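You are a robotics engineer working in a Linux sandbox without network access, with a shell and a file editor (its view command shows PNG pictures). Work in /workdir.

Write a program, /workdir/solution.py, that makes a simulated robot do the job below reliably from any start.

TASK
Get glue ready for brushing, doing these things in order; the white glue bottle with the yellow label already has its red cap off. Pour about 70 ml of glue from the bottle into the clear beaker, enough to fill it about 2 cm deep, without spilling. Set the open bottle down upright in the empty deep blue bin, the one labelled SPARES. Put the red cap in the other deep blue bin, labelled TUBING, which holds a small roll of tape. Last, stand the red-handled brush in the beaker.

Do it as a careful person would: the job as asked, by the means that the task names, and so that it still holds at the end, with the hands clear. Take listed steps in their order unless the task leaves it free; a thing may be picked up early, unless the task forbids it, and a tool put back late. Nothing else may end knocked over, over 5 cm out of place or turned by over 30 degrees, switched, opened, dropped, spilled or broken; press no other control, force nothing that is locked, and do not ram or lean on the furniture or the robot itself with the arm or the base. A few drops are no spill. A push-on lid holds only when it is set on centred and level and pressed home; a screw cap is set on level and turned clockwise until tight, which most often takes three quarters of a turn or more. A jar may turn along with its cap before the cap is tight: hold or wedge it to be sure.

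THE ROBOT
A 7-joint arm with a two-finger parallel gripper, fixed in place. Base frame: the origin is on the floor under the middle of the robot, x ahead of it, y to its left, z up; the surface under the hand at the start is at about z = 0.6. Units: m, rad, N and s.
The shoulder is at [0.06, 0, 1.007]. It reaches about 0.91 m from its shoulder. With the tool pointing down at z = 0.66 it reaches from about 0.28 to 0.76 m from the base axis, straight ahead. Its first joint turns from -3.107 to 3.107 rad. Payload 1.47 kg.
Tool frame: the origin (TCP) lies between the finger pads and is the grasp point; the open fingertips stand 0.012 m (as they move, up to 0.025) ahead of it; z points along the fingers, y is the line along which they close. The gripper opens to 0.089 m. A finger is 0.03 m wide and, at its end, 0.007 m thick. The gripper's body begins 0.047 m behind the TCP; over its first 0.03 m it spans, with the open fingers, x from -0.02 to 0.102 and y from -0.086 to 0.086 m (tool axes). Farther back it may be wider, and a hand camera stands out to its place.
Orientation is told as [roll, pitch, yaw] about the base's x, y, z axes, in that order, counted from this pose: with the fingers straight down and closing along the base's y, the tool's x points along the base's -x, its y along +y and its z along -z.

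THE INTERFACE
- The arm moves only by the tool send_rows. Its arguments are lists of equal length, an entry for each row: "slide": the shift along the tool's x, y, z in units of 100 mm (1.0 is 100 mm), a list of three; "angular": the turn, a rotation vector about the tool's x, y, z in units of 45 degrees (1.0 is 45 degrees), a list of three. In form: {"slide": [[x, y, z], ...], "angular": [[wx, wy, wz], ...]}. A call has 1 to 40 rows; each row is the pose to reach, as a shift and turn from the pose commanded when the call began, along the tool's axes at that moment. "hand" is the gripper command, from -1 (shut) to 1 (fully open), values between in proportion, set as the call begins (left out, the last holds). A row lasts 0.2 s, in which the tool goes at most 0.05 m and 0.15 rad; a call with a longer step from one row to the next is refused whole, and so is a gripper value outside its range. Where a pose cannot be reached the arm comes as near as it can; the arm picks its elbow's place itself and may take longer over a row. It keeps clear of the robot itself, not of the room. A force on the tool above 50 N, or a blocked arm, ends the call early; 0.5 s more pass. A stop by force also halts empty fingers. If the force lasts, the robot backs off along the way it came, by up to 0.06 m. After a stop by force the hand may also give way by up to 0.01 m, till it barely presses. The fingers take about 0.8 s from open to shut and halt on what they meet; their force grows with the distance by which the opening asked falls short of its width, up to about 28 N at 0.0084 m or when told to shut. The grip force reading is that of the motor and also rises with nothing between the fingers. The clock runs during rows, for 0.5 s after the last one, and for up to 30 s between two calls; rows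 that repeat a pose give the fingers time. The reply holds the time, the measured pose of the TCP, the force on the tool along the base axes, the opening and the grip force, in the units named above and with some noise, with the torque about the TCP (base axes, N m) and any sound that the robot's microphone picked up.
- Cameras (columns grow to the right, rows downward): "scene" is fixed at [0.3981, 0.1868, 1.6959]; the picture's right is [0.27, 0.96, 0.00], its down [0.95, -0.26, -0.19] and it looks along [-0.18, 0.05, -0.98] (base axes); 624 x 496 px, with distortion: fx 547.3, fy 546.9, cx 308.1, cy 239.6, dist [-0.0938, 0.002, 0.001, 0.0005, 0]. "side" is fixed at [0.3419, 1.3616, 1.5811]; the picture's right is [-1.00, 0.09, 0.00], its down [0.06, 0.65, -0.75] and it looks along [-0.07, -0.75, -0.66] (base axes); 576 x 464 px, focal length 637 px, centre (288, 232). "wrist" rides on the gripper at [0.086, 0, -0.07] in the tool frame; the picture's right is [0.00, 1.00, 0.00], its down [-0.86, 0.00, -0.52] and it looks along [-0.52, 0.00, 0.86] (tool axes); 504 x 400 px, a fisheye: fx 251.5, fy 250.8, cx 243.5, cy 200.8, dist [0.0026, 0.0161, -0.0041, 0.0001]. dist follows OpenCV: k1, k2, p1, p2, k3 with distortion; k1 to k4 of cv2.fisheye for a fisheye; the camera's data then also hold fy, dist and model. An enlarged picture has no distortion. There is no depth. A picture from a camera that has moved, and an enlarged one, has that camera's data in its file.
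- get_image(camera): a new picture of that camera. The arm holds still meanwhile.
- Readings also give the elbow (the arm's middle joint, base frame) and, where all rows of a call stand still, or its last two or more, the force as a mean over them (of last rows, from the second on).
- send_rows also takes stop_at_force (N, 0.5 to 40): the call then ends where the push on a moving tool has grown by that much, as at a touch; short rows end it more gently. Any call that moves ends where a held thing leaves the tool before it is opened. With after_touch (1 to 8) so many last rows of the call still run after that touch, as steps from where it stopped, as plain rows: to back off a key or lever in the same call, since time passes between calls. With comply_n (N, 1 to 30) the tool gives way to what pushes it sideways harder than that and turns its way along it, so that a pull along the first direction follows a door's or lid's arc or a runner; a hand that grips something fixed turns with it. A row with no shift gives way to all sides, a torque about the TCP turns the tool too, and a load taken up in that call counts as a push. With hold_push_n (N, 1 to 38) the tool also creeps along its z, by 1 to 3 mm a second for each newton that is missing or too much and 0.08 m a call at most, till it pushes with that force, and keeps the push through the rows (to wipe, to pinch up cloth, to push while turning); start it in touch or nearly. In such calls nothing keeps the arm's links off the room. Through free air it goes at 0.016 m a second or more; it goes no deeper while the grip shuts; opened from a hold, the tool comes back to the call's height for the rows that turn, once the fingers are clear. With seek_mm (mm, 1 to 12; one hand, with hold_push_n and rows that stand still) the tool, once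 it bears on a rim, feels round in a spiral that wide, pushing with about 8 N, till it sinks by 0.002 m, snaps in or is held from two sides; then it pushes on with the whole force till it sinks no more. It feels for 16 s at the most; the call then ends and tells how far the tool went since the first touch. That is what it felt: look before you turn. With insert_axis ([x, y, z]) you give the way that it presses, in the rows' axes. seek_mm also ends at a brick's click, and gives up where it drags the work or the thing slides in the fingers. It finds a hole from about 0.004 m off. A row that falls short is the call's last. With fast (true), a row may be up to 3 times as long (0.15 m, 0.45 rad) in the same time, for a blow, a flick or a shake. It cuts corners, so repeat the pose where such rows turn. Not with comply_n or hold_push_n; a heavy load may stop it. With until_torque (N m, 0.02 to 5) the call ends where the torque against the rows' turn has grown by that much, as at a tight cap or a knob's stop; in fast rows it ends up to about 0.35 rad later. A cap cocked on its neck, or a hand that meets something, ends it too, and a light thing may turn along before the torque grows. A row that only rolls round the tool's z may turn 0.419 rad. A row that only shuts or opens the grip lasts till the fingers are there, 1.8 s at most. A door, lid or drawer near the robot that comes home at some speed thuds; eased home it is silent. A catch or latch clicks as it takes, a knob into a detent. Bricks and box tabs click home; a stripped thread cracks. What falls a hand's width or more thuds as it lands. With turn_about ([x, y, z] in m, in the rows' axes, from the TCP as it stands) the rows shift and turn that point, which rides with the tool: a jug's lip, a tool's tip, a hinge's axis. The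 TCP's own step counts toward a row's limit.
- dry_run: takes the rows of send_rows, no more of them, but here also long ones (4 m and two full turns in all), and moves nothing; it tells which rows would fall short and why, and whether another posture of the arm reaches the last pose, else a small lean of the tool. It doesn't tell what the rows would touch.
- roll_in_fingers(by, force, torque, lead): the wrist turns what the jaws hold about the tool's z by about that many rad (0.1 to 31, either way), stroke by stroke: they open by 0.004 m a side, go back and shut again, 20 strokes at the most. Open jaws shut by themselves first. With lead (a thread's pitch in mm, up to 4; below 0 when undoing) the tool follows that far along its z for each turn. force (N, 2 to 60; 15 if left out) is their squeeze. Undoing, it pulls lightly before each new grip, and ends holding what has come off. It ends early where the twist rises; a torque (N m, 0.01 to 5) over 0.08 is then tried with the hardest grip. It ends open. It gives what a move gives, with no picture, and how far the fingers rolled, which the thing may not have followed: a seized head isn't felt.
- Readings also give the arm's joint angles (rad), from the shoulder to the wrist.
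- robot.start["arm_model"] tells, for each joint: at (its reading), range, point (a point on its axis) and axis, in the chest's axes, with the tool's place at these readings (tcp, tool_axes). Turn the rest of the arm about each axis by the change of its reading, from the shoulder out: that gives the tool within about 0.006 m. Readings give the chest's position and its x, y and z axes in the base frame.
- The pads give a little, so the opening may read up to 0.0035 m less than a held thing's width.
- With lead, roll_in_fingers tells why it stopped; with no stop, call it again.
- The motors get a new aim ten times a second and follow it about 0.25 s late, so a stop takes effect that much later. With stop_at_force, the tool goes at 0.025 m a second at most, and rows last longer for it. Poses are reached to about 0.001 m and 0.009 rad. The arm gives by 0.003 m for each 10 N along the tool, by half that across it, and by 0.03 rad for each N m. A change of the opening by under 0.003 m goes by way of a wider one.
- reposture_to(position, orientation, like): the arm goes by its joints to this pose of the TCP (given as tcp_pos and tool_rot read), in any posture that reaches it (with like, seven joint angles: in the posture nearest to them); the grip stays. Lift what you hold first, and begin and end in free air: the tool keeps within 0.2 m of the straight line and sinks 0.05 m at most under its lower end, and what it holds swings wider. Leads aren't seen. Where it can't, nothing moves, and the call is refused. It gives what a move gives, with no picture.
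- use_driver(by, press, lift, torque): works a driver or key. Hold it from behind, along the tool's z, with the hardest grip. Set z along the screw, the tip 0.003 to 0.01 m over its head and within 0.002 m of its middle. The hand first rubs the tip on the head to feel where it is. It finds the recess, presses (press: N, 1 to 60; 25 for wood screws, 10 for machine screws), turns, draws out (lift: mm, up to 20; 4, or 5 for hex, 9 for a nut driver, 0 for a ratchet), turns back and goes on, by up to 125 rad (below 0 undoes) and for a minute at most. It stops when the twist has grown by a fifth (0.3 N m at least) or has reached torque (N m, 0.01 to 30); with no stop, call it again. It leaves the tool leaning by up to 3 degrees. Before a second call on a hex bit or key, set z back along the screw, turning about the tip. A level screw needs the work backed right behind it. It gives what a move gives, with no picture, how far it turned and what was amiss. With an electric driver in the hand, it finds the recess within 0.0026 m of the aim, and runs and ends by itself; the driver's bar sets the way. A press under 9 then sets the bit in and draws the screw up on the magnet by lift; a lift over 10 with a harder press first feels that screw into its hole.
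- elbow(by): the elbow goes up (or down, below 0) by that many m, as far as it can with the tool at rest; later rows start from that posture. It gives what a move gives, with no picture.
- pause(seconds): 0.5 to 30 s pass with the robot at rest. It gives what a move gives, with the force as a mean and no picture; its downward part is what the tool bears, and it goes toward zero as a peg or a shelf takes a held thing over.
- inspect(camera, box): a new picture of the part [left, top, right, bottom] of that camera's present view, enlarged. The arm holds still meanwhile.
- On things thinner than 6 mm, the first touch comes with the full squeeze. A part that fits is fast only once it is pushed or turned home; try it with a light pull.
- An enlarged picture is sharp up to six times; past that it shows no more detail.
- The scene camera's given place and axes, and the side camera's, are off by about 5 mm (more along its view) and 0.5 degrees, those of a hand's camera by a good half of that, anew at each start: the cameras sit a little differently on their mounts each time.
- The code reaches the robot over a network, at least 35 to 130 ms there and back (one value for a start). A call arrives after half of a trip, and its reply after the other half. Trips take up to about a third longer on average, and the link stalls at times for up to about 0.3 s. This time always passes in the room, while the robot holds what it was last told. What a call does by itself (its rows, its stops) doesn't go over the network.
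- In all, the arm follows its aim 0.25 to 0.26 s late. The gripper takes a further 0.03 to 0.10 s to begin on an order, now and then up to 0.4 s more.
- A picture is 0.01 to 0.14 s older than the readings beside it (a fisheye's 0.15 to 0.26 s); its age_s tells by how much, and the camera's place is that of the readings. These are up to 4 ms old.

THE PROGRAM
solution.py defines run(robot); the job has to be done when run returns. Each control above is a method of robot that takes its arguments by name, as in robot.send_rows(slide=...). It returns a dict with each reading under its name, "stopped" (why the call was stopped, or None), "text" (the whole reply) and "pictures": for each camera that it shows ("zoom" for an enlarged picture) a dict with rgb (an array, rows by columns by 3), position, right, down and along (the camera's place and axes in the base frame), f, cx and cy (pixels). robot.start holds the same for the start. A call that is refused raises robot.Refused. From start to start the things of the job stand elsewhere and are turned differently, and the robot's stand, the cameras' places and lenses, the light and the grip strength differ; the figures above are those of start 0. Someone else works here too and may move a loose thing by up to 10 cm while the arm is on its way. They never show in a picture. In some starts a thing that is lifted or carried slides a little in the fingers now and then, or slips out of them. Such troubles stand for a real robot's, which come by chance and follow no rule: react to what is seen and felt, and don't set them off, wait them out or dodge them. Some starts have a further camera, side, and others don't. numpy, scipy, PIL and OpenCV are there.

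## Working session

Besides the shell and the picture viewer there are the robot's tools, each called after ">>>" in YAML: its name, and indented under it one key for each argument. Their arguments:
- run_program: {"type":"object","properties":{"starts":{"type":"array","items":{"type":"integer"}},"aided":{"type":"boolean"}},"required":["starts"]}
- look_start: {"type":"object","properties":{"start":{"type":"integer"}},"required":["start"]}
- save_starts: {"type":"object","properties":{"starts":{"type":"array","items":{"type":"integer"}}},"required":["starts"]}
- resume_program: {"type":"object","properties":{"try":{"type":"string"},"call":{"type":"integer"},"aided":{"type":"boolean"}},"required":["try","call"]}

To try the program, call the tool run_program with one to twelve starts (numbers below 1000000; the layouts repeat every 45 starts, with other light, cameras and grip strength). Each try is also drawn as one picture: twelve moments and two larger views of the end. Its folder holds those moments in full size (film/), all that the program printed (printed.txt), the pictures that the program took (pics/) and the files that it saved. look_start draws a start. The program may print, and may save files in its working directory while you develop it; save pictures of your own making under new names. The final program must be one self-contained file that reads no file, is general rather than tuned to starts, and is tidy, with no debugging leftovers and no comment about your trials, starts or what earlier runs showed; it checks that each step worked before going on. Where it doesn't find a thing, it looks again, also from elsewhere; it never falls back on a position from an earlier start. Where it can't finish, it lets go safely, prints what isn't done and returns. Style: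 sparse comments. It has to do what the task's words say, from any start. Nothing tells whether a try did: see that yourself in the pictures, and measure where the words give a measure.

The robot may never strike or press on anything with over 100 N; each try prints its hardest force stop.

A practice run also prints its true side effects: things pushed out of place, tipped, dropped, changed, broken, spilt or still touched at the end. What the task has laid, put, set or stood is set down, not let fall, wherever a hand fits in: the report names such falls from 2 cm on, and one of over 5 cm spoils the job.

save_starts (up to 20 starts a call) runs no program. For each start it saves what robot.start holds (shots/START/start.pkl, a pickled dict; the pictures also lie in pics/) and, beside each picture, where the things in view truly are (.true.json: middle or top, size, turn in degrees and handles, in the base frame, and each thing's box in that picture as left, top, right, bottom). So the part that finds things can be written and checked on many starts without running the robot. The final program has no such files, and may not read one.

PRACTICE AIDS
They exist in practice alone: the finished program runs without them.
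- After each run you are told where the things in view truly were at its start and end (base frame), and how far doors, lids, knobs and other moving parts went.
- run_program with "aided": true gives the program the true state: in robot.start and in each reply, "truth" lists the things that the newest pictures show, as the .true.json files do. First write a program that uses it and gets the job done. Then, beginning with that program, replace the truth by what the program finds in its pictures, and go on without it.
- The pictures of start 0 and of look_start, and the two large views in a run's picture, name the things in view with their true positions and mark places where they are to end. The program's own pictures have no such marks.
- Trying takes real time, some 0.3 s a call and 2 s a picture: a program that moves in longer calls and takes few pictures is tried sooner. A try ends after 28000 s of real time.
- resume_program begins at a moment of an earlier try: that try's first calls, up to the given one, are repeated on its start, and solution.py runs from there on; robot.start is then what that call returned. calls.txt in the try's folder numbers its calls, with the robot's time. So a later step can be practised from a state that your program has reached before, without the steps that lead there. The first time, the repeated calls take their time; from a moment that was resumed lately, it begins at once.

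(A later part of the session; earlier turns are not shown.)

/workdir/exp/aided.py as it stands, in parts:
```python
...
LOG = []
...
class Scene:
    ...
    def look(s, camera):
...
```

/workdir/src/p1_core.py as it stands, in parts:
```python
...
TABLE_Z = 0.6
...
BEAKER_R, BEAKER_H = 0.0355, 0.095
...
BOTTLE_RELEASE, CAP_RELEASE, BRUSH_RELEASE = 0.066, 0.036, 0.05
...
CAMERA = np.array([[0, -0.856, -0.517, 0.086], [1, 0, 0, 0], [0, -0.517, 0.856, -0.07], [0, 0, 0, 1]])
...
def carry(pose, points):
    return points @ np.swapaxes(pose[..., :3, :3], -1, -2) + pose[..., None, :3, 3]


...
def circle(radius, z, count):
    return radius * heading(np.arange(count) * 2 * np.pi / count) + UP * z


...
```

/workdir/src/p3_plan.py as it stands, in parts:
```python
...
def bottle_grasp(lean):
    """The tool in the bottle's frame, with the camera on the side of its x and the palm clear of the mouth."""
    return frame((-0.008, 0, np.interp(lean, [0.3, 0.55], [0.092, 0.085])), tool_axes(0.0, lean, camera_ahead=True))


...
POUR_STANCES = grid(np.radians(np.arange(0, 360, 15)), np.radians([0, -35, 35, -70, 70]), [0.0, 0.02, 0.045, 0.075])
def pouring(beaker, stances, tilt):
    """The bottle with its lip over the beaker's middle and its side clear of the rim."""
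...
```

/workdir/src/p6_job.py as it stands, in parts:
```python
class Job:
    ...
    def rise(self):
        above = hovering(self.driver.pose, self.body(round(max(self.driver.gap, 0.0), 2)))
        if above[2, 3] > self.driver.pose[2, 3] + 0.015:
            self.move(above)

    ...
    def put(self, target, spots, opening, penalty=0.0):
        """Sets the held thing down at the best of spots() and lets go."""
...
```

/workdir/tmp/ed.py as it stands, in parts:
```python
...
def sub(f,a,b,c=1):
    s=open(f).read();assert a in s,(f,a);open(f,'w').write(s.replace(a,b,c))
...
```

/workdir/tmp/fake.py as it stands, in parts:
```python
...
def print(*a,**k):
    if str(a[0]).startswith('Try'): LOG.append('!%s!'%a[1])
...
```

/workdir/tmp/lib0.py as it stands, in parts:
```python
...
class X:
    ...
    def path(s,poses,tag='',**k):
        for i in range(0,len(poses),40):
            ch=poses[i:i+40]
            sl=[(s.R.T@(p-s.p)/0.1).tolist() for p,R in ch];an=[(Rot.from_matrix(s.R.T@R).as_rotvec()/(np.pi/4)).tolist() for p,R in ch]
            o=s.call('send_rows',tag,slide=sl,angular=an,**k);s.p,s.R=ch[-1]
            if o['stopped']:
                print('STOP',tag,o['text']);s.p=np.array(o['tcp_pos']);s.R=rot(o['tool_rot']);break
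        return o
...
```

```bash
cd /workdir && cat src/p6_job.py exp/aided.py tmp/ed.py tmp/fake.py
```

```text
class Job:
    def __init__(self, robot):
        self.driver = Driver(robot)
        self.scene = Scene(self.driver, robot.start["pictures"])
        self.places = self.scene.places
        self.full_weight = None

    def planner(self, without=None):
        places = {name: place for name, place in self.places.items() if name != without}
        return Planner(self.driver.arm, self.scene.table, places)

    def body(self, opening):
        if self.scene.held is None:
            return hand_spheres(opening)
        return body_with(self.scene.held, self.scene.grasp, opening)

    def check(self, stop):
        held = self.scene.held
        if held and self.driver.gap < 0.5 * WIDTHS[held]:
            self.scene.let_go()
            raise Setback(f"the {held} slipped out of the fingers")
        if stop:
            raise Setback(f"the arm stopped: {stop}")

    def move(self, *poses, **options):
        self.check(self.driver.move(*poses, **options))

    def travel(self, paths, body, target=None, penalty=0.0):
        """Goes to the start of the best path that the arm can get to, and returns its index."""
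        touched = target in WIDTHS or self.scene.held == "brush"
        planner = self.planner(target if touched else None)
        upright = self.scene.grasp[2, :3] if self.scene.held == "bottle" else None
        ways = planner.rate(paths, body, penalty)
        for _ in range(4):
            index, postures = planner.route(self.driver.q, ways, body, upright)
            if index is None:
                break
            hitch = self.driver.reposture(postures)
            self.check(None)
            if not hitch:
                return index
            ways = [way for way in ways if np.abs(way[2] - postures[-1]).max() > 0.5]
        raise Setback(f"there is no safe way to the {target or 'viewpoint'}")

    def reach(self, target, paths, opening, penalty=0.0):
        """Gets over the target on one of paths(body), anew for as long as a look shows that things have moved."""
        for _ in range(6):
            body = self.body(opening)
            index = self.travel(paths(body), body, target, penalty)
            if self.unchanged(target):
                return index, lambda: paths(body)[index]
        raise Setback(f"the {target} keeps moving")

    def unchanged(self, target):
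        moved = self.scene.look("wrist")
        if target in THINGS and target not in self.places:
            self.search(target)
        return not moved

    def search(self, *names):
        """Looks from one viewpoint after another until all the things named are found."""
        for x, y, azimuth in VIEWPOINTS:
            self.rise()
            body = self.body(OPEN_GAP if self.scene.held is None else WIDTHS[self.scene.held])
            self.travel(viewpoints(self.scene.table, x, y, azimuth), body)
            self.scene.look("wrist")
            self.scene.look("scene")
            if all(self.scene.is_sure(name) for name in names):
                return
        raise Failure("cannot find the " + " and the ".join(n for n in names if not self.scene.is_sure(n)))

    def rise(self):
        above = hovering(self.driver.pose, self.body(round(max(self.driver.gap, 0.0), 2)))
        if above[2, 3] > self.driver.pose[2, 3] + 0.015:
            self.move(above)

    def pick(self, name, grasps, opening, penalties):
        def paths(body):
            place = self.places[name]
            poses = standing(place)[None] if name == "brush" else all_round(place)
            return descents((poses[:, None] @ grasps).reshape(-1, 4, 4), body)

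        self.driver.grip(opening)
        index, path = self.reach(name, paths, opening, np.resize(penalties, len(paths(hand_spheres(opening)))))
        if name != "bottle":
            self.move(raised(path()[-1], 0.06), stop_at_force=8)
            if not self.unchanged(name):
                raise Setback(f"the {name} has moved")
        goal = path()[-1]
        self.move(raised(goal, min(0.06 if name != "bottle" else 0.1, self.driver.pose[2, 3] - goal[2, 3])))
        self.move(goal, step=0.004, stop_at_force=8)
        if not self.unchanged(name):
            raise Setback(f"the {name} has moved")
        self.driver.grip(0.0)
        if abs(self.driver.gap - WIDTHS[name]) > 0.3 * WIDTHS[name] + 0.002:
            self.driver.grip(opening)
            raise Setback(f"the fingers missed the {name}")
        self.scene.take(name)
        self.rise()
        self.scene.look("wrist")
        return index % len(grasps)

    def put(self, target, spots, opening, penalty=0.0):
        """Sets the held thing down at the best of spots() and lets go."""
        name = self.scene.held
        _, path = self.reach(target, lambda body: descents(spots() @ self.scene.grasp, body), opening, penalty)
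        if target == "beaker":
            self.move(raised(path()[-1], BEAKER_H + 0.015), stop_at_force=4)
            if not self.unchanged(target):
                raise Setback("the beaker has moved")
        goal = path()[-1]
        self.move(raised(goal, self.driver.pose[2, 3] - goal[2, 3]))
        touch = (self.driver.move(raised(goal, 0.012), step=0.005, stop_at_force=4)
                 or self.driver.move(raised(goal, -0.015), step=0.001, stop_at_force=3))
        self.check(None)
        if not touch or self.driver.pose[2, 3] > goal[2, 3] + 0.018:
            raise Setback(f"the {name} did not come down where it should")
        self.scene.look("wrist")
        self.driver.grip(opening)
        self.scene.let_go(set_down=True)
        self.rise()

    def best_cost(self, paths, body, target, penalty=0.0):
        ways = self.planner(target).rate(paths, body, penalty)
        return ways[0][0] if ways else np.inf

    def put_cost(self, name, grasp, spots, opening, target):
        body = body_with(name, grasp, opening)
        return self.best_cost(descents(spots @ grasp, body), body, target)

    def bottle_spots(self):
        return bin_spots(self.places["spares"], 0.06, 0.03)

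    def take_bottle(self):
        if self.scene.held == "bottle":
            return
        grasps = np.array([bottle_grasp(lean) for lean in np.radians([18, 32])])
        penalties = []
        for grasp in grasps:
            body = body_with("bottle", grasp, BOTTLE_RELEASE)
            penalties.append(self.best_cost(pour_paths(self.places["beaker"], grasp, body), body, None, pour_penalties(grasp))
                             + self.put_cost("bottle", grasp, self.bottle_spots(), BOTTLE_RELEASE, None))
        self.pick("bottle", grasps, 0.08, np.array(penalties))

    def pour(self):
        self.take_bottle()
        if self.full_weight is None:
            self.full_weight = self.driver.load(30)
        index, _ = self.reach("beaker", lambda body: pour_paths(self.places["beaker"], self.scene.grasp, body), 0.052,
                              pour_penalties(self.scene.grasp))

        def tip_to(*tilts):
            self.move(*[pouring(self.places["beaker"], POUR_STANCES[index], np.radians(tilt))[0] @ self.scene.grasp for tilt in tilts],
                      step=0.015, spin=0.04)

        tip_to(40, 52, 60)
        if not self.unchanged("beaker"):
            tip_to(52)
            raise Setback("the beaker has moved")
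        tilt, poured = 72.0, 0.0
        tip_to(66, tilt)
        if not self.unchanged("beaker"):
            tip_to(60, 52)
            raise Setback("the beaker has moved")
        tilt = 78
        while poured < POUR_ML - 5 and tilt < 99:
            tilt += np.clip((POUR_ML - poured) / 14, 0.8, 4)
            tip_to(tilt)
            self.driver.load(3)
            poured = (self.full_weight - self.driver.load(14 if poured > 15 else 8)) / NEWTON_PER_ML
            self.scene.look("wrist")
            print(f"{tilt:.1f}:{poured:.0f}", end=" ")
        tip_to(80, 70, 60, 50, 40)
        poured = (self.full_weight - self.driver.load(20)) / NEWTON_PER_ML
        print(f"full {self.full_weight:.3f} poured {poured:.1f}")
        self.rise()

    def stow_bottle(self):
        self.take_bottle()
        self.put("spares", self.bottle_spots, BOTTLE_RELEASE)
        self.scene.look("wrist")

    def stow_cap(self):
        def spots():
            return bin_spots(self.places["tubing"], 0.075, 0.036)

        if self.scene.held != "cap":
            leans = np.radians([0, 15, 30])
            grasps = np.array([low_grasp(0.0, tool_axes(0.0, lean, True), 2 * CAP_R) for lean in leans])
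            penalties = [self.put_cost("cap", grasp, spots(), CAP_RELEASE, None) for grasp in grasps]
            self.pick("cap", grasps, 0.05, penalties + 0.3 * leans)
        self.put("tubing", spots, CAP_RELEASE)
        self.scene.look("wrist")

    def stand_brush(self):
        def dips():
            return dipped(self.places["beaker"])

        def dip_cost(grasp):
            return self.put_cost("brush", grasp, dips(), BRUSH_RELEASE, "beaker")

        direct, awkward, awkwardness = brush_grasps()
        for _ in range(3):
            costs = np.array([dip_cost(grasp) for grasp in direct]) + 0.3 * np.abs(direct[:, 0, 2] - 0.4)
            fit_to_dip = True
            if self.scene.held != "brush":
                penalties = np.append(costs, costs.min() + 1.0 + awkwardness)
                fit_to_dip = self.pick("brush", np.concatenate([direct, awkward]), 0.06, penalties) < len(direct)
            if fit_to_dip and np.isfinite(dip_cost(self.scene.grasp)):
                self.put("beaker", dips, BRUSH_RELEASE)
                self.scene.look("wrist")
                return
            spots, hand = handy_spots(self.scene.table), hand_spheres(0.06)
            later = np.full(len(spots), 5.0)
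            paths = descents((spots[:, None] @ direct).reshape(-1, 4, 4), hand)
            for cost, index, _ in self.planner().rate(paths, hand, np.tile(costs, len(spots)))[::-1]:
                later[index // len(direct)] = cost
            self.put("table", lambda: spots, 0.06, later)
        raise Setback("the brush cannot be held so that it goes into the beaker")

    def attempt(self, step):
        for _ in range(5):
            try:
                self.rise()
                return step()
            except Setback as setback:
                reason = setback
                print("Trying again:", reason)
        raise Failure(reason)

    def do(self):
        self.search(*THINGS)
        for step in self.pour, self.stow_bottle, self.stow_cap, self.stand_brush:
            self.attempt(step)


def run(robot):
    Job(robot).do()

import pickle
LOG = []
NAMES = dict(bottle='glue bottle', beaker='lab beaker', cap='glue bottle cap', brush='glue brush')


class Scene:
    def __init__(s, driver, pictures):
        s.driver = driver; s.places = {}; s.held = s.grasp = None; s.done = set()
        truth = driver.robot.start['truth']
        cap = [t for t in truth if t['name'] == NAMES['cap']][0]
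        a = np.radians(cap['yaw'] + 180)
        tops = sorted([t for t in truth if 'top' in t], key=lambda t: np.dot(t['top'][:2], [np.cos(a), np.sin(a)]))
        for n, t in zip(('tubing', 'spares'), tops):
            s.places[n] = np.array([*t['top'][:2], np.radians(t['yaw'] - 90)])
        s.use(truth)
        views = [View(pictures[c], colour_cast(pictures[c])) for c in ('scene', 'wrist')]
        s.table = find_table(views, driver.arm.shoulder, [s.places[b] for b in BINS])[0]
        s.places['tray'] = find_tray(views[0], lambda step: carry(standing(s.table, 0), grid(np.arange(0, .6, step), np.arange(0, .62, step), [0.])))[0]
        LOG.append(dict(kind='start', start={k: v for k, v in driver.robot.start.items() if k != 'pictures'}, table=s.table))
        for c in ('scene', 'wrist'):
            s.record(c, pictures[c], truth)

    def record(s, camera, picture, truth):
        p = dict(picture); p['rgb'] = cv2.imencode('.png', p['rgb'])[1]
        LOG.append(dict(kind='look', camera=camera, picture=p, truth=truth, pose=s.driver.pose, q=s.driver.q, gap=s.driver.gap,
                        held=s.held, grasp=s.grasp, places=dict(s.places)))

    def use(s, truth):
        moved = False
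        def put(n, p):
            nonlocal moved
            if n in s.places and np.hypot(*(s.places[n] - p)[:2]) > 0.008:
                moved = True; print('MOVED', n, s.places[n], p)
            s.places[n] = p
        for t in truth:
            for n, k in NAMES.items():
                if t['name'] == k and n != s.held and n not in s.done:
                    put(n, np.array([*t['centre'][:2], np.radians(t['yaw'])]))
            if 'top' in t:
                n = min(BINS, key=lambda b: np.hypot(*(s.places[b][:2] - t['top'][:2])))
                put(n, np.array([*t['top'][:2], np.radians(t['yaw'] - 90)]))
        s.places['tape'] = s.places['tubing'] + 0.06 * heading(s.places['tubing'][2])
        return moved

    def look(s, camera):
        r = s.driver.robot.get_image(camera=camera)
        moved = s.use(r['truth'])
        s.record(camera, r['pictures'][camera], r['truth'])
        if s.held:
            t = [t for t in r['truth'] if t['name'] == NAMES[s.held]]
            if t:
                o = s.driver.pose @ np.linalg.inv(s.grasp)
                c = carry(o, np.array([[0, 0, dict(bottle=.066, cap=.008, brush=.006)[s.held]]]))[0]
                tilt = np.degrees(np.arccos(min(1, o[2, 2])))
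                if np.abs(t[0]['centre'] - c).max() > .0025 or abs(tilt - t[0]['tilt']) > 2.5:
                    print('  held', len([l for l in LOG if l['kind'] == 'look']) - 1, s.held, 'off', ((t[0]['centre'] - c) * 1000).round(1), 'tilt', t[0]['tilt'], round(tilt, 1), 'gap', s.driver.gap)
        return moved

    def is_sure(s, n):
        s.count = getattr(s, 'count', 0) + 1
        return n in s.places and s.count > 1

    def take(s, n):
        p = s.places.pop(n); t = s.driver.pose
        if n != 'brush': p = np.array([p[0], p[1], np.arctan2(t[1, 0], t[0, 0])])
        s.held = n; s.grasp = np.linalg.inv(standing(p)) @ t
        print('took', n, np.degrees(np.arccos(-t[2, 2])).round(), end='; ')

    def let_go(s, set_down=False):
        o = s.driver.pose @ np.linalg.inv(s.grasp)
        if not set_down: print('let go', s.held, set_down, o[:3, 3].round(4))
        if o[2, 2] > .9 or not set_down: s.places[s.held] = np.array([o[0, 3], o[1, 3], np.arctan2(o[1, 0], o[0, 0])])
        else: s.done.add(s.held)
        s.held = None


class Spy:
    def __init__(s, robot): s.r = robot; s.start = robot.start; s.Refused = robot.Refused
    def __getattr__(s, name):
        def call(**k):
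            try: o = getattr(s.r, name)(**k)
            except s.Refused as e:
                print('REFUSED', name, e); raise
            if (o.get('stopped') and 'as was asked' not in o['stopped']) or 'out of reach' in o['text'] or 'sound' in o: print('  ', name, o.get('time'), o.get('stopped'), o.get('force'), o.get('sound'))
            LOG.append(dict(kind='call', real=__import__('time').time(), name=name, args=k, reply={a: b for a, b in o.items() if a != 'pictures'}))
            return o
        return call


def run(robot):
    try: Job(Spy(robot)).do()
    finally: pickle.dump(LOG, open('log.pkl', 'wb'))
C='/workdir/src/p1_core.py';S='/workdir/src/p2_see.py';P='/workdir/src/p3_plan.py';D='/workdir/src/p4_drive.py';W='/workdir/src/p5_scene.py';J='/workdir/src/p6_job.py'
def sub(f,a,b,c=1):
    s=open(f).read();assert a in s,(f,a);open(f,'w').write(s.replace(a,b,c))
def cut(f,a,b,new):
    s=open(f).read();i=s.index(a);j=s.index(b,i) if b else len(s);open(f,'w').write(s[:i]+new+s[j:])
import sys,time,pickle,json;sys.path.insert(0,'tmp')
from lay import truth
exec(''.join(open('src/'+f).read() for f in ['p1_core.py','p2_see.py','p3_plan.py','p4_drive.py','p6_job.py']))
np.set_printoptions(precision=2,suppress=True,linewidth=200)
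TABLES={**pickle.load(open('tmp/tables0.pkl','rb')),**pickle.load(open('tmp/tables30.pkl','rb'))}
def true_places(T):
    P={}
    for n,k in dict(bottle='glue bottle',beaker='lab beaker',cap='glue bottle cap',brush='glue brush').items():
        P[n]=np.array([*T[k]['centre'][:2],np.radians(T[k]['yaw'])])
    a=np.radians(T['glue bottle cap']['yaw']+180)
    b=sorted(T['tops'].values(),key=lambda t:np.dot(t['top'][:2],[np.cos(a),np.sin(a)]))
    for n,t in zip(('tubing','spares'),b): P[n]=np.array([*t['top'][:2],np.radians(t['yaw']-90)])
    P['tape']=P['tubing']+0.06*heading(P['tubing'][2])
    return P
class Fake:
    class Refused(Exception): pass
    def __init__(s,start):
        s.start=start;s.arm=Arm(start);s.q=np.array(start['joint angles']);s.gap=OPEN_GAP;s.n=0;s.w=1.66;s.job=None
    def out(s,stopped=None,text=''):
        s.n+=1;p=s.arm.forward(s.q)[0][0]
        return {'tcp_pos':p[:3,3],'tool_rot':Rotation.from_matrix(p[:3,:3]@FINGERS_DOWN).as_euler('xyz'),'joint angles':s.q.copy(),'finger_gap':s.gap,'stopped':stopped,'text':text,'mean force':[0,0,-s.w]}
    def send_rows(s,slide,angular,hand=None,stop_at_force=None):
        p=s.arm.forward(s.q)[0][0];sc=s.job.scene
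        if hand is not None:
            s.gap=(hand+1)*OPEN_GAP/2
            if hand==-1: s.gap=1.0*WIDTHS[min(WIDTHS,key=lambda n:np.hypot(*(sc.places[n][:2]-p[:2,3])))]
        for a,b in zip(slide,angular):
            t=p@frame(np.array(a)*0.1,turn(np.array(b),np.pi/4))
            q,e=s.arm.solve(t,s.q,5);s.q=q[0]
            if e[0]>1e-3 or s.arm.slack(s.q)<-0.08: return s.out(None,'out of reach')
            if sc.held:
                o=t@np.linalg.inv(sc.grasp)
                if stop_at_force and carry(o,SHAPES[sc.held][:,:3])[:,2].min()<0.601: return s.out('force')
                if sc.held=='bottle': s.w=min(s.w,1.66-0.065*(np.degrees(np.arccos(min(1,o[2,2])))-81))
        return s.out()
    def reposture_to(s,position,orientation,like): s.q=np.array(like);return s.out()
    def pause(s,seconds): return s.out()
class Scene:
    def __init__(s,driver,pictures):
        s.driver=driver;s.places=dict(PL);s.table=TAB;s.held=None;s.grasp=None
    def look(s,cam): return False
    def is_sure(s,n): return True
    def take(s,n):
        p=s.places.pop(n);t=s.driver.pose
        if n!='brush': p=np.array([p[0],p[1],np.arctan2(t[1,0],t[0,0])])
        s.held=n;s.grasp=np.linalg.inv(standing(p))@t
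        if 0:
            y=s.grasp[:3,1];roll=np.arctan(y[2]/y[1]);c=np.array([0,0,.006]);s.grasp=frame(c)@frame([0,0,0],turn([1,0,0],-roll))@frame(-c)@s.grasp
        z=s.grasp[:3,2];LOG.append('%s L%.0f'%(n,np.degrees(np.arctan2(z[0],-z[2]))))
    def let_go(s,set_down=False):
        o=s.driver.pose@np.linalg.inv(s.grasp)
        if o[2,2]>.9: s.places[s.held]=np.array([o[0,3],o[1,3],np.arctan2(o[1,0],o[0,0])])
        s.held=None
_travel=Job.travel
def travel(s,paths,body,target=None,penalty=0.0):
    i=_travel(s,paths,body,target,penalty);pl=s.planner(target if target in WIDTHS or s.scene.held=="brush" else None);q=s.driver.q;m=[9,9,9]
    for p in paths[i]:
        q=s.driver.arm.solve(p,q,5)[0];ob=pl.furniture+pl.things
        m=np.minimum(m,[pl._hand_gaps(ob,p[None],body).min(),pl._arm_gaps(ob,q,body).min(),pl.arm.slack(q)[0]/10])
    LOG.append('%s(%d,%d,%.2f)'%(str(target)[:4],m[0]*1000,m[1]*1000,m[2]*10));return i
Job.travel=travel
_route=Planner.route
def route(s,*a):
    r=_route(s,*a)
    if len(r[1])!=1: LOG.append('[%s]'%len(r[1]))
    return r
Planner.route=route
import builtins
def print(*a,**k):
    if str(a[0]).startswith('Try'): LOG.append('!%s!'%a[1])
if __name__=='__main__':
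  for i in eval(sys.argv[1]):
    st,T=truth(i);PL=true_places(T);PL['tray']=pickle.load(open('tmp/trays.pkl','rb'))[i%45];TAB=TABLES[i];LOG=[];t0=time.time()
    r=Fake(st);r.job=Job(r)
    try: r.job.do()
    except Failure as e: LOG.append('FAIL %s'%e)
    builtins.print(i,' '.join(LOG),'n%d t%.0f'%(r.n,time.time()-t0),flush=True)
```

```bash
cd /workdir && cat > tmp/t1.py <<'E'
import sys;sys.path.insert(0,'tmp')
exec(open('tmp/fake.py').read().split("if __name__")[0])
import builtins
for lean in (18,25,30,32):
    g=bottle_grasp(np.radians(lean))
    for tilt in (60,72,80,88,92):
        cameras = pouring((0, 0), POUR_STANCES[:20], np.radians(tilt)) @ g @ CAMERA
        x, y, z = np.moveaxis(carry(np.linalg.inv(cameras), circle(BEAKER_R, TABLE_Z + BEAKER_H, 24)), -1, 0)
        scale = np.arctan2(np.hypot(x, y), z) / np.hypot(x, y)
        unseen = ((np.abs(x * scale) > 0.93) | (np.abs(y * scale) > 0.76)).mean(1)
        builtins.print(lean,tilt,unseen.reshape(5,4)[[0,1,3]].round(1).tolist())
E
OMP_NUM_THREADS=1 python3 tmp/t1.py; cat runs/007_start24/printed.txt; cat runs/007_start0/printed.txt; cat tmp/sheet.py; cat tmp/t_see.py
```

```text
18 60 [[0.0, 0.2, 0.4, 0.5], [0.0, 0.0, 0.0, 0.2], [0.0, 0.1, 0.2, 0.2]]
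18 72 [[0.0, 0.2, 0.4, 0.7], [0.1, 0.1, 0.3, 0.5], [0.2, 0.2, 0.4, 0.5]]
18 80 [[0.0, 0.1, 0.5, 1.0], [0.1, 0.2, 0.5, 0.6], [0.1, 0.3, 0.5, 0.6]]
18 88 [[0.0, 0.0, 0.5, 1.0], [0.0, 0.2, 0.5, 0.7], [0.2, 0.3, 0.5, 0.8]]
18 92 [[0.0, 0.0, 0.5, 1.0], [0.0, 0.3, 0.6, 0.8], [0.2, 0.3, 0.5, 0.8]]
25 60 [[0.0, 0.1, 0.3, 0.4], [0.0, 0.0, 0.0, 0.1], [0.0, 0.1, 0.2, 0.2]]
25 72 [[0.0, 0.2, 0.4, 0.6], [0.0, 0.0, 0.3, 0.3], [0.2, 0.2, 0.3, 0.5]]
25 80 [[0.0, 0.2, 0.5, 0.7], [0.1, 0.2, 0.5, 0.5], [0.2, 0.3, 0.4, 0.6]]
25 88 [[0.0, 0.1, 0.5, 1.0], [0.1, 0.2, 0.5, 0.7], [0.1, 0.3, 0.5, 0.7]]
25 92 [[0.0, 0.1, 0.5, 1.0], [0.0, 0.3, 0.6, 0.7], [0.2, 0.3, 0.5, 0.8]]
30 60 [[0.0, 0.1, 0.2, 0.4], [0.0, 0.0, 0.0, 0.0], [0.1, 0.1, 0.2, 0.2]]
30 72 [[0.0, 0.2, 0.4, 0.5], [0.0, 0.0, 0.2, 0.3], [0.2, 0.2, 0.3, 0.5]]
30 80 [[0.0, 0.2, 0.5, 0.6], [0.1, 0.2, 0.4, 0.5], [0.2, 0.3, 0.4, 0.5]]
30 88 [[0.0, 0.2, 0.5, 0.9], [0.1, 0.3, 0.5, 0.6], [0.1, 0.3, 0.5, 0.7]]
30 92 [[0.0, 0.2, 0.5, 1.0], [0.1, 0.4, 0.5, 0.7], [0.2, 0.3, 0.5, 0.8]]
32 60 [[0.0, 0.1, 0.2, 0.3], [0.0, 0.0, 0.0, 0.0], [0.1, 0.1, 0.2, 0.2]]
32 72 [[0.0, 0.2, 0.4, 0.5], [0.0, 0.0, 0.2, 0.2], [0.2, 0.2, 0.4, 0.4]]
32 80 [[0.0, 0.2, 0.4, 0.6], [0.0, 0.2, 0.4, 0.5], [0.2, 0.3, 0.4, 0.5]]
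32 88 [[0.0, 0.2, 0.5, 0.8], [0.1, 0.3, 0.5, 0.6], [0.2, 0.3, 0.5, 0.7]]
32 92 [[0.0, 0.2, 0.5, 1.0], [0.1, 0.4, 0.5, 0.7], [0.1, 0.3, 0.5, 0.8]]
took bottle gap 0.0517 lean 18.0
  held bottle off [1.  0.  0.2] tilt 0 0.1 gap 0.0517
  held bottle off [-0.2 -0.6 -0. ] tilt 40 40.0 gap 0.0517
  held bottle off [0.1 0.  0.6] tilt 60 60.1 gap 0.0517
  held bottle off [0.2 0.5 0.4] tilt 76 76.1 gap 0.0517
tilt 76.0 poured -3.0
  held bottle off [ 0.4  0.7 -0.2] tilt 79 79.7 gap 0.0517
tilt 80.0 poured 5.0
  held bottle off [ 0.5 -0.1  0.3] tilt 84 84.3 gap 0.0517
tilt 84.0 poured -3.0
  held bottle off [ 0.8 -0.1  0.3] tilt 88 87.9 gap 0.0517
tilt 88.0 poured 42.6
  held bottle off [0.7 0.5 0.2] tilt 90 89.9 gap 0.0517
tilt 90.0 poured 47.5
  held bottle off [0.1 0.9 0.5] tilt 91 91.4 gap 0.0517
tilt 91.6 poured 71.3
full 1.690 poured 67.3
  held bottle off [0.4 0.3 0.1] tilt 1 0.1 gap 0.0517
   send_rows 305.2 stopped in row 16: the force on the tool changed by as much as was asked; the commanded pose now lies on the row's line, as far along as the tool got [-0.2, -0.1, 0.0] None
let go bottle True [0.1696 0.6046 0.6041]
took cap gap 0.0288 lean 0.0
  held cap off [0.1 1.1 0.3] tilt 0 0.0 gap 0.0288
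  held cap off [ 0.4 -1.5  0.3] tilt 0 0.2 gap 0.0288
   send_rows 354.5 stopped in row 14: the force on the tool changed by as much as was asked; the commanded pose now lies on the row's line, as far along as the tool got [-0.4, 0.5, -0.5] None
let go cap True [0.0715 0.4423 0.604 ]
Trying again: the fingers missed the brush
MOVED brush [0.513      0.336      1.06465084] [0.557      0.411      1.09955743]
took brush gap 0.0231 lean 23.0
  held brush off [ 0.1 -0.4 -0.1] tilt 0 0.0 gap 0.0231
  held brush off [0.1 0.1 0.4] tilt 76 76.1 gap 0.0231
  held brush off [-0.2  0.3  0.2] tilt 76 76.1 gap 0.0231
   send_rows 422.5 stopped in row 17: the force on the tool changed by as much as was asked; the commanded pose now lies on the row's line, as far along as the tool got [1.0, -0.8, 0.0] None
let go brush True [0.4286 0.4771 0.6827]
took bottle gap 0.0508 lean 30.0
  held bottle off [ 0.1  0.7 -0.4] tilt 0 0.0 gap 0.0508
  held bottle off [-0.6 -0.1 -0.3] tilt 40 40.1 gap 0.0508
  held bottle off [ 0.4  0.2 -0. ] tilt 60 59.7 gap 0.0508
  held bottle off [ 0.4  0.3 -0.1] tilt 76 76.1 gap 0.0508
tilt 76.0 poured 1.5
  held bottle off [-0.1  0.8  0.4] tilt 80 79.9 gap 0.0508
tilt 80.0 poured -3.5
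  held bottle off [0.6 0.2 0.3] tilt 84 84.1 gap 0.0508
tilt 84.0 poured 11.4
  held bottle off [-0.4  0.9  0.6] tilt 88 87.8 gap 0.0508
tilt 88.0 poured 27.2
  held bottle off [-0.2  0.9  0. ] tilt 91 91.1 gap 0.0508
tilt 91.1 poured 49.0
  held bottle off [ 0.6 -0.2 -0.2] tilt 93 92.8 gap 0.0508
tilt 92.6 poured 70.8
full 1.635 poured 69.8
  held bottle off [-0.3 -0.7  0.1] tilt 0 0.2 gap 0.0508
   send_rows 308.7 stopped in row 16: the force on the tool changed by as much as was asked; the commanded pose now lies on the row's line, as far along as the tool got [-0.1, 0.2, -0.6] None
let go bottle True [0.1324 0.6185 0.6042]
took cap gap 0.0288 lean 15.0
  held cap off [-1.1 -0.5  0.6] tilt 0 0.0 gap 0.0288
  held cap off [ 0.5 -1.2  0.1] tilt 0 0.2 gap 0.0288
   send_rows 353.9 stopped in row 14: the force on the tool changed by as much as was asked; the commanded pose now lies on the row's line, as far along as the tool got [-0.1, -0.3, 0.2] None
let go cap True [0.0128 0.413  0.6042]
took brush gap 0.0233 lean 0.0
  held brush off [ 0.3 -0.   1.2] tilt 1 0.0 gap 0.0233
  held brush off [-0.5 -0.8 -0. ] tilt 1 0.1 gap 0.0233
   send_rows 400.7 stopped in row 15: the force on the tool changed by as much as was asked; the commanded pose now lies on the row's line, as far along as the tool got [1.4, -0.5, 0.9] None
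let go brush True [0.4753 0.2615 0.5993]
took brush gap 0.0231 lean 24.0
  held brush off [ 0.6 -0.5  0.2] tilt 1 0.0 gap 0.0231
  held brush off [ 0.7  0.2 -0.3] tilt 76 76.1 gap 0.0231
  held brush off [0.8 0.5 0. ] tilt 76 76.1 gap 0.0231
   send_rows 444.1 stopped in row 16: the force on the tool changed by as much as was asked; the commanded pose now lies on the row's line, as far along as the tool got [0.1, -0.7, 0.4] None
let go brush True [0.2623 0.4353 0.6833]
import sys,pickle,cv2,numpy as np
L=[l for l in pickle.load(open(f'/workdir/runs/{sys.argv[1]}/log.pkl','rb')) if l['kind']=='look']
idx=eval(sys.argv[2]);n=int(sys.argv[3]);w=int(sys.argv[4]) if len(sys.argv)>4 else 378
ims=[]
for i in idx:
    if i>=len(L): break
    im=cv2.imdecode(L[i]['picture']['rgb'],1);im=cv2.resize(im,(w,w*400//504),interpolation=cv2.INTER_AREA);cv2.putText(im,str(i),(5,22),0,.8,(255,255,0),2);ims.append(im)
while len(ims)%n: ims.append(0*ims[0])
cv2.imwrite('/workdir/tmp/m.png',np.vstack([np.hstack(ims[k:k+n]) for k in range(0,len(ims),n)])[...,::-1])
import sys,time;sys.path.insert(0,'tmp')
exec(open('src/p1_core.py').read()+open('src/p2_see.py').read())
from lay import truth
np.set_printoptions(precision=1,suppress=True,linewidth=200)
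def tool_of(s): return frame(s['tcp_pos'],Rotation.from_euler('xyz',s['tool_rot']).as_matrix()@FINGERS_DOWN)
def ball(c,r): return c+r*np.vstack([circle(1,0,8),circle(.7,.7,8),circle(.7,-.7,8),UP,-UP])
def views(s,cal=True):
    arm=Arm(s);tool=tool_of(s);P=s['pictures']
    sc=View(P['scene'],colour_cast(P['scene']));c,r=arm.links(s['joint angles'])
    sc.hide([ball(a,b) for a,b in zip(c[0],r)]+[carry(tool,p.reshape(-1,3)) for p in hand_parts(OPEN_GAP)]+[np.vstack([ball(carry(tool,UP[None]*z)[0],0.04) for z in (-0.15,-0.25)])])
    w=View(P['wrist'],colour_cast(P['wrist']));sh=wrist_shift(w,tool)
    w=View(P['wrist'],colour_cast(P['wrist']),tool[:3,:3]@sh*cal);w.hide([carry(tool,p.reshape(-1,3)) for p in hand_parts(OPEN_GAP)[:-1]])
    return arm,sc,w,sh
if __name__=='__main__':
  import pickle;tables={};S=[]
  for i in range(int(sys.argv[1]),int(sys.argv[2])):
    s,T=truth(i);t0=time.time();arm,sc,w,sh=views(s);S.append(sh)
    def around(step):
        g=grid(np.arange(-0.3,0.9,step),np.arange(-0.9,0.9,step),[0.]);d=np.hypot(*(g[:,:2]-arm.shoulder[:2]).T);return g[(d>0.25)&(d<0.85)]
    bins=find_bins(sc,around);o=f'{i:2d} sh{sh*1000} '
    def berr(b):
        t=min(T['tops'].values(),key=lambda t:np.hypot(*(np.array(t['top'][:2])-b[0][:2])))
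        return '%s%4.0f %.2f'%((b[0][:2]-t['top'][:2])*1000,np.degrees(wrap(b[0][2]-np.radians(t['yaw']-90))),b[1])
    o+=' '.join(berr(b)+' t%.2f'%find_tape(sc,b[0])[1] for b in bins)
    tab,q=find_table([sc,w],arm.shoulder,[b[0] for b in bins]);tables[i]=tab
    capx=np.dot(np.array(T['glue bottle cap']['centre'][:2])-tab[:2],heading(tab[2])[:2])
    o+=' table %.1f %.2f capx %.0f y %.0f t%.1f'%(np.degrees(tab[2]),q,capx*1000,1000*np.dot(tab[:2],heading(tab[2]+np.pi/2)[:2]),time.time()-t0)
    print(o,flush=True)
  print(np.mean(S,0)*1000,np.std(S,0)*1000)
  pickle.dump(tables,open('tmp/tables%s.pkl'%sys.argv[1],'wb'))
```

```bash
cd /workdir && cat tmp/ed.py > tmp/e.py && cat >> tmp/e.py <<'E'
sub(J,'''        self.put("spares", self.bottle_spots, BOTTLE_RELEASE)
        self.scene.look("wrist")''','''        self.put("spares", self.bottle_spots, BOTTLE_RELEASE)
        self.scene.look("wrist")
        self.scene.look("scene")''')
sub(J,'''        self.put("tubing", spots, CAP_RELEASE)
        self.scene.look("wrist")''','''        self.put("tubing", spots, CAP_RELEASE)
        self.scene.look("wrist")
        self.scene.look("scene")''')
sub(J,'''                self.scene.look("wrist")
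                return
''','''                self.scene.look("wrist")
                self.scene.look("scene")
                return
''')
sub(J,'''        print(f"full {self.full_weight:.3f} poured {poured:.1f}")
        self.rise()''','''        print(f"full {self.full_weight:.3f} poured {poured:.1f}")
        self.scene.look("wrist")
        self.rise()''')
sub('/workdir/exp/aided.py',"print('MOVED', n, s.places[n], p)","print('MOVED', n, s.places[n], p, 'look', len([l for l in LOG if l['kind'] == 'look']))")
E
python3 tmp/e.py && cat src/p1_core.py src/p2_see.py src/p3_plan.py src/p4_drive.py src/p6_job.py exp/aided.py > solution.py && python3 -m pyflakes solution.py 2>/dev/null; python3 -c "import ast;ast.parse(open('solution.py').read())"
```

```text
(no output)
```

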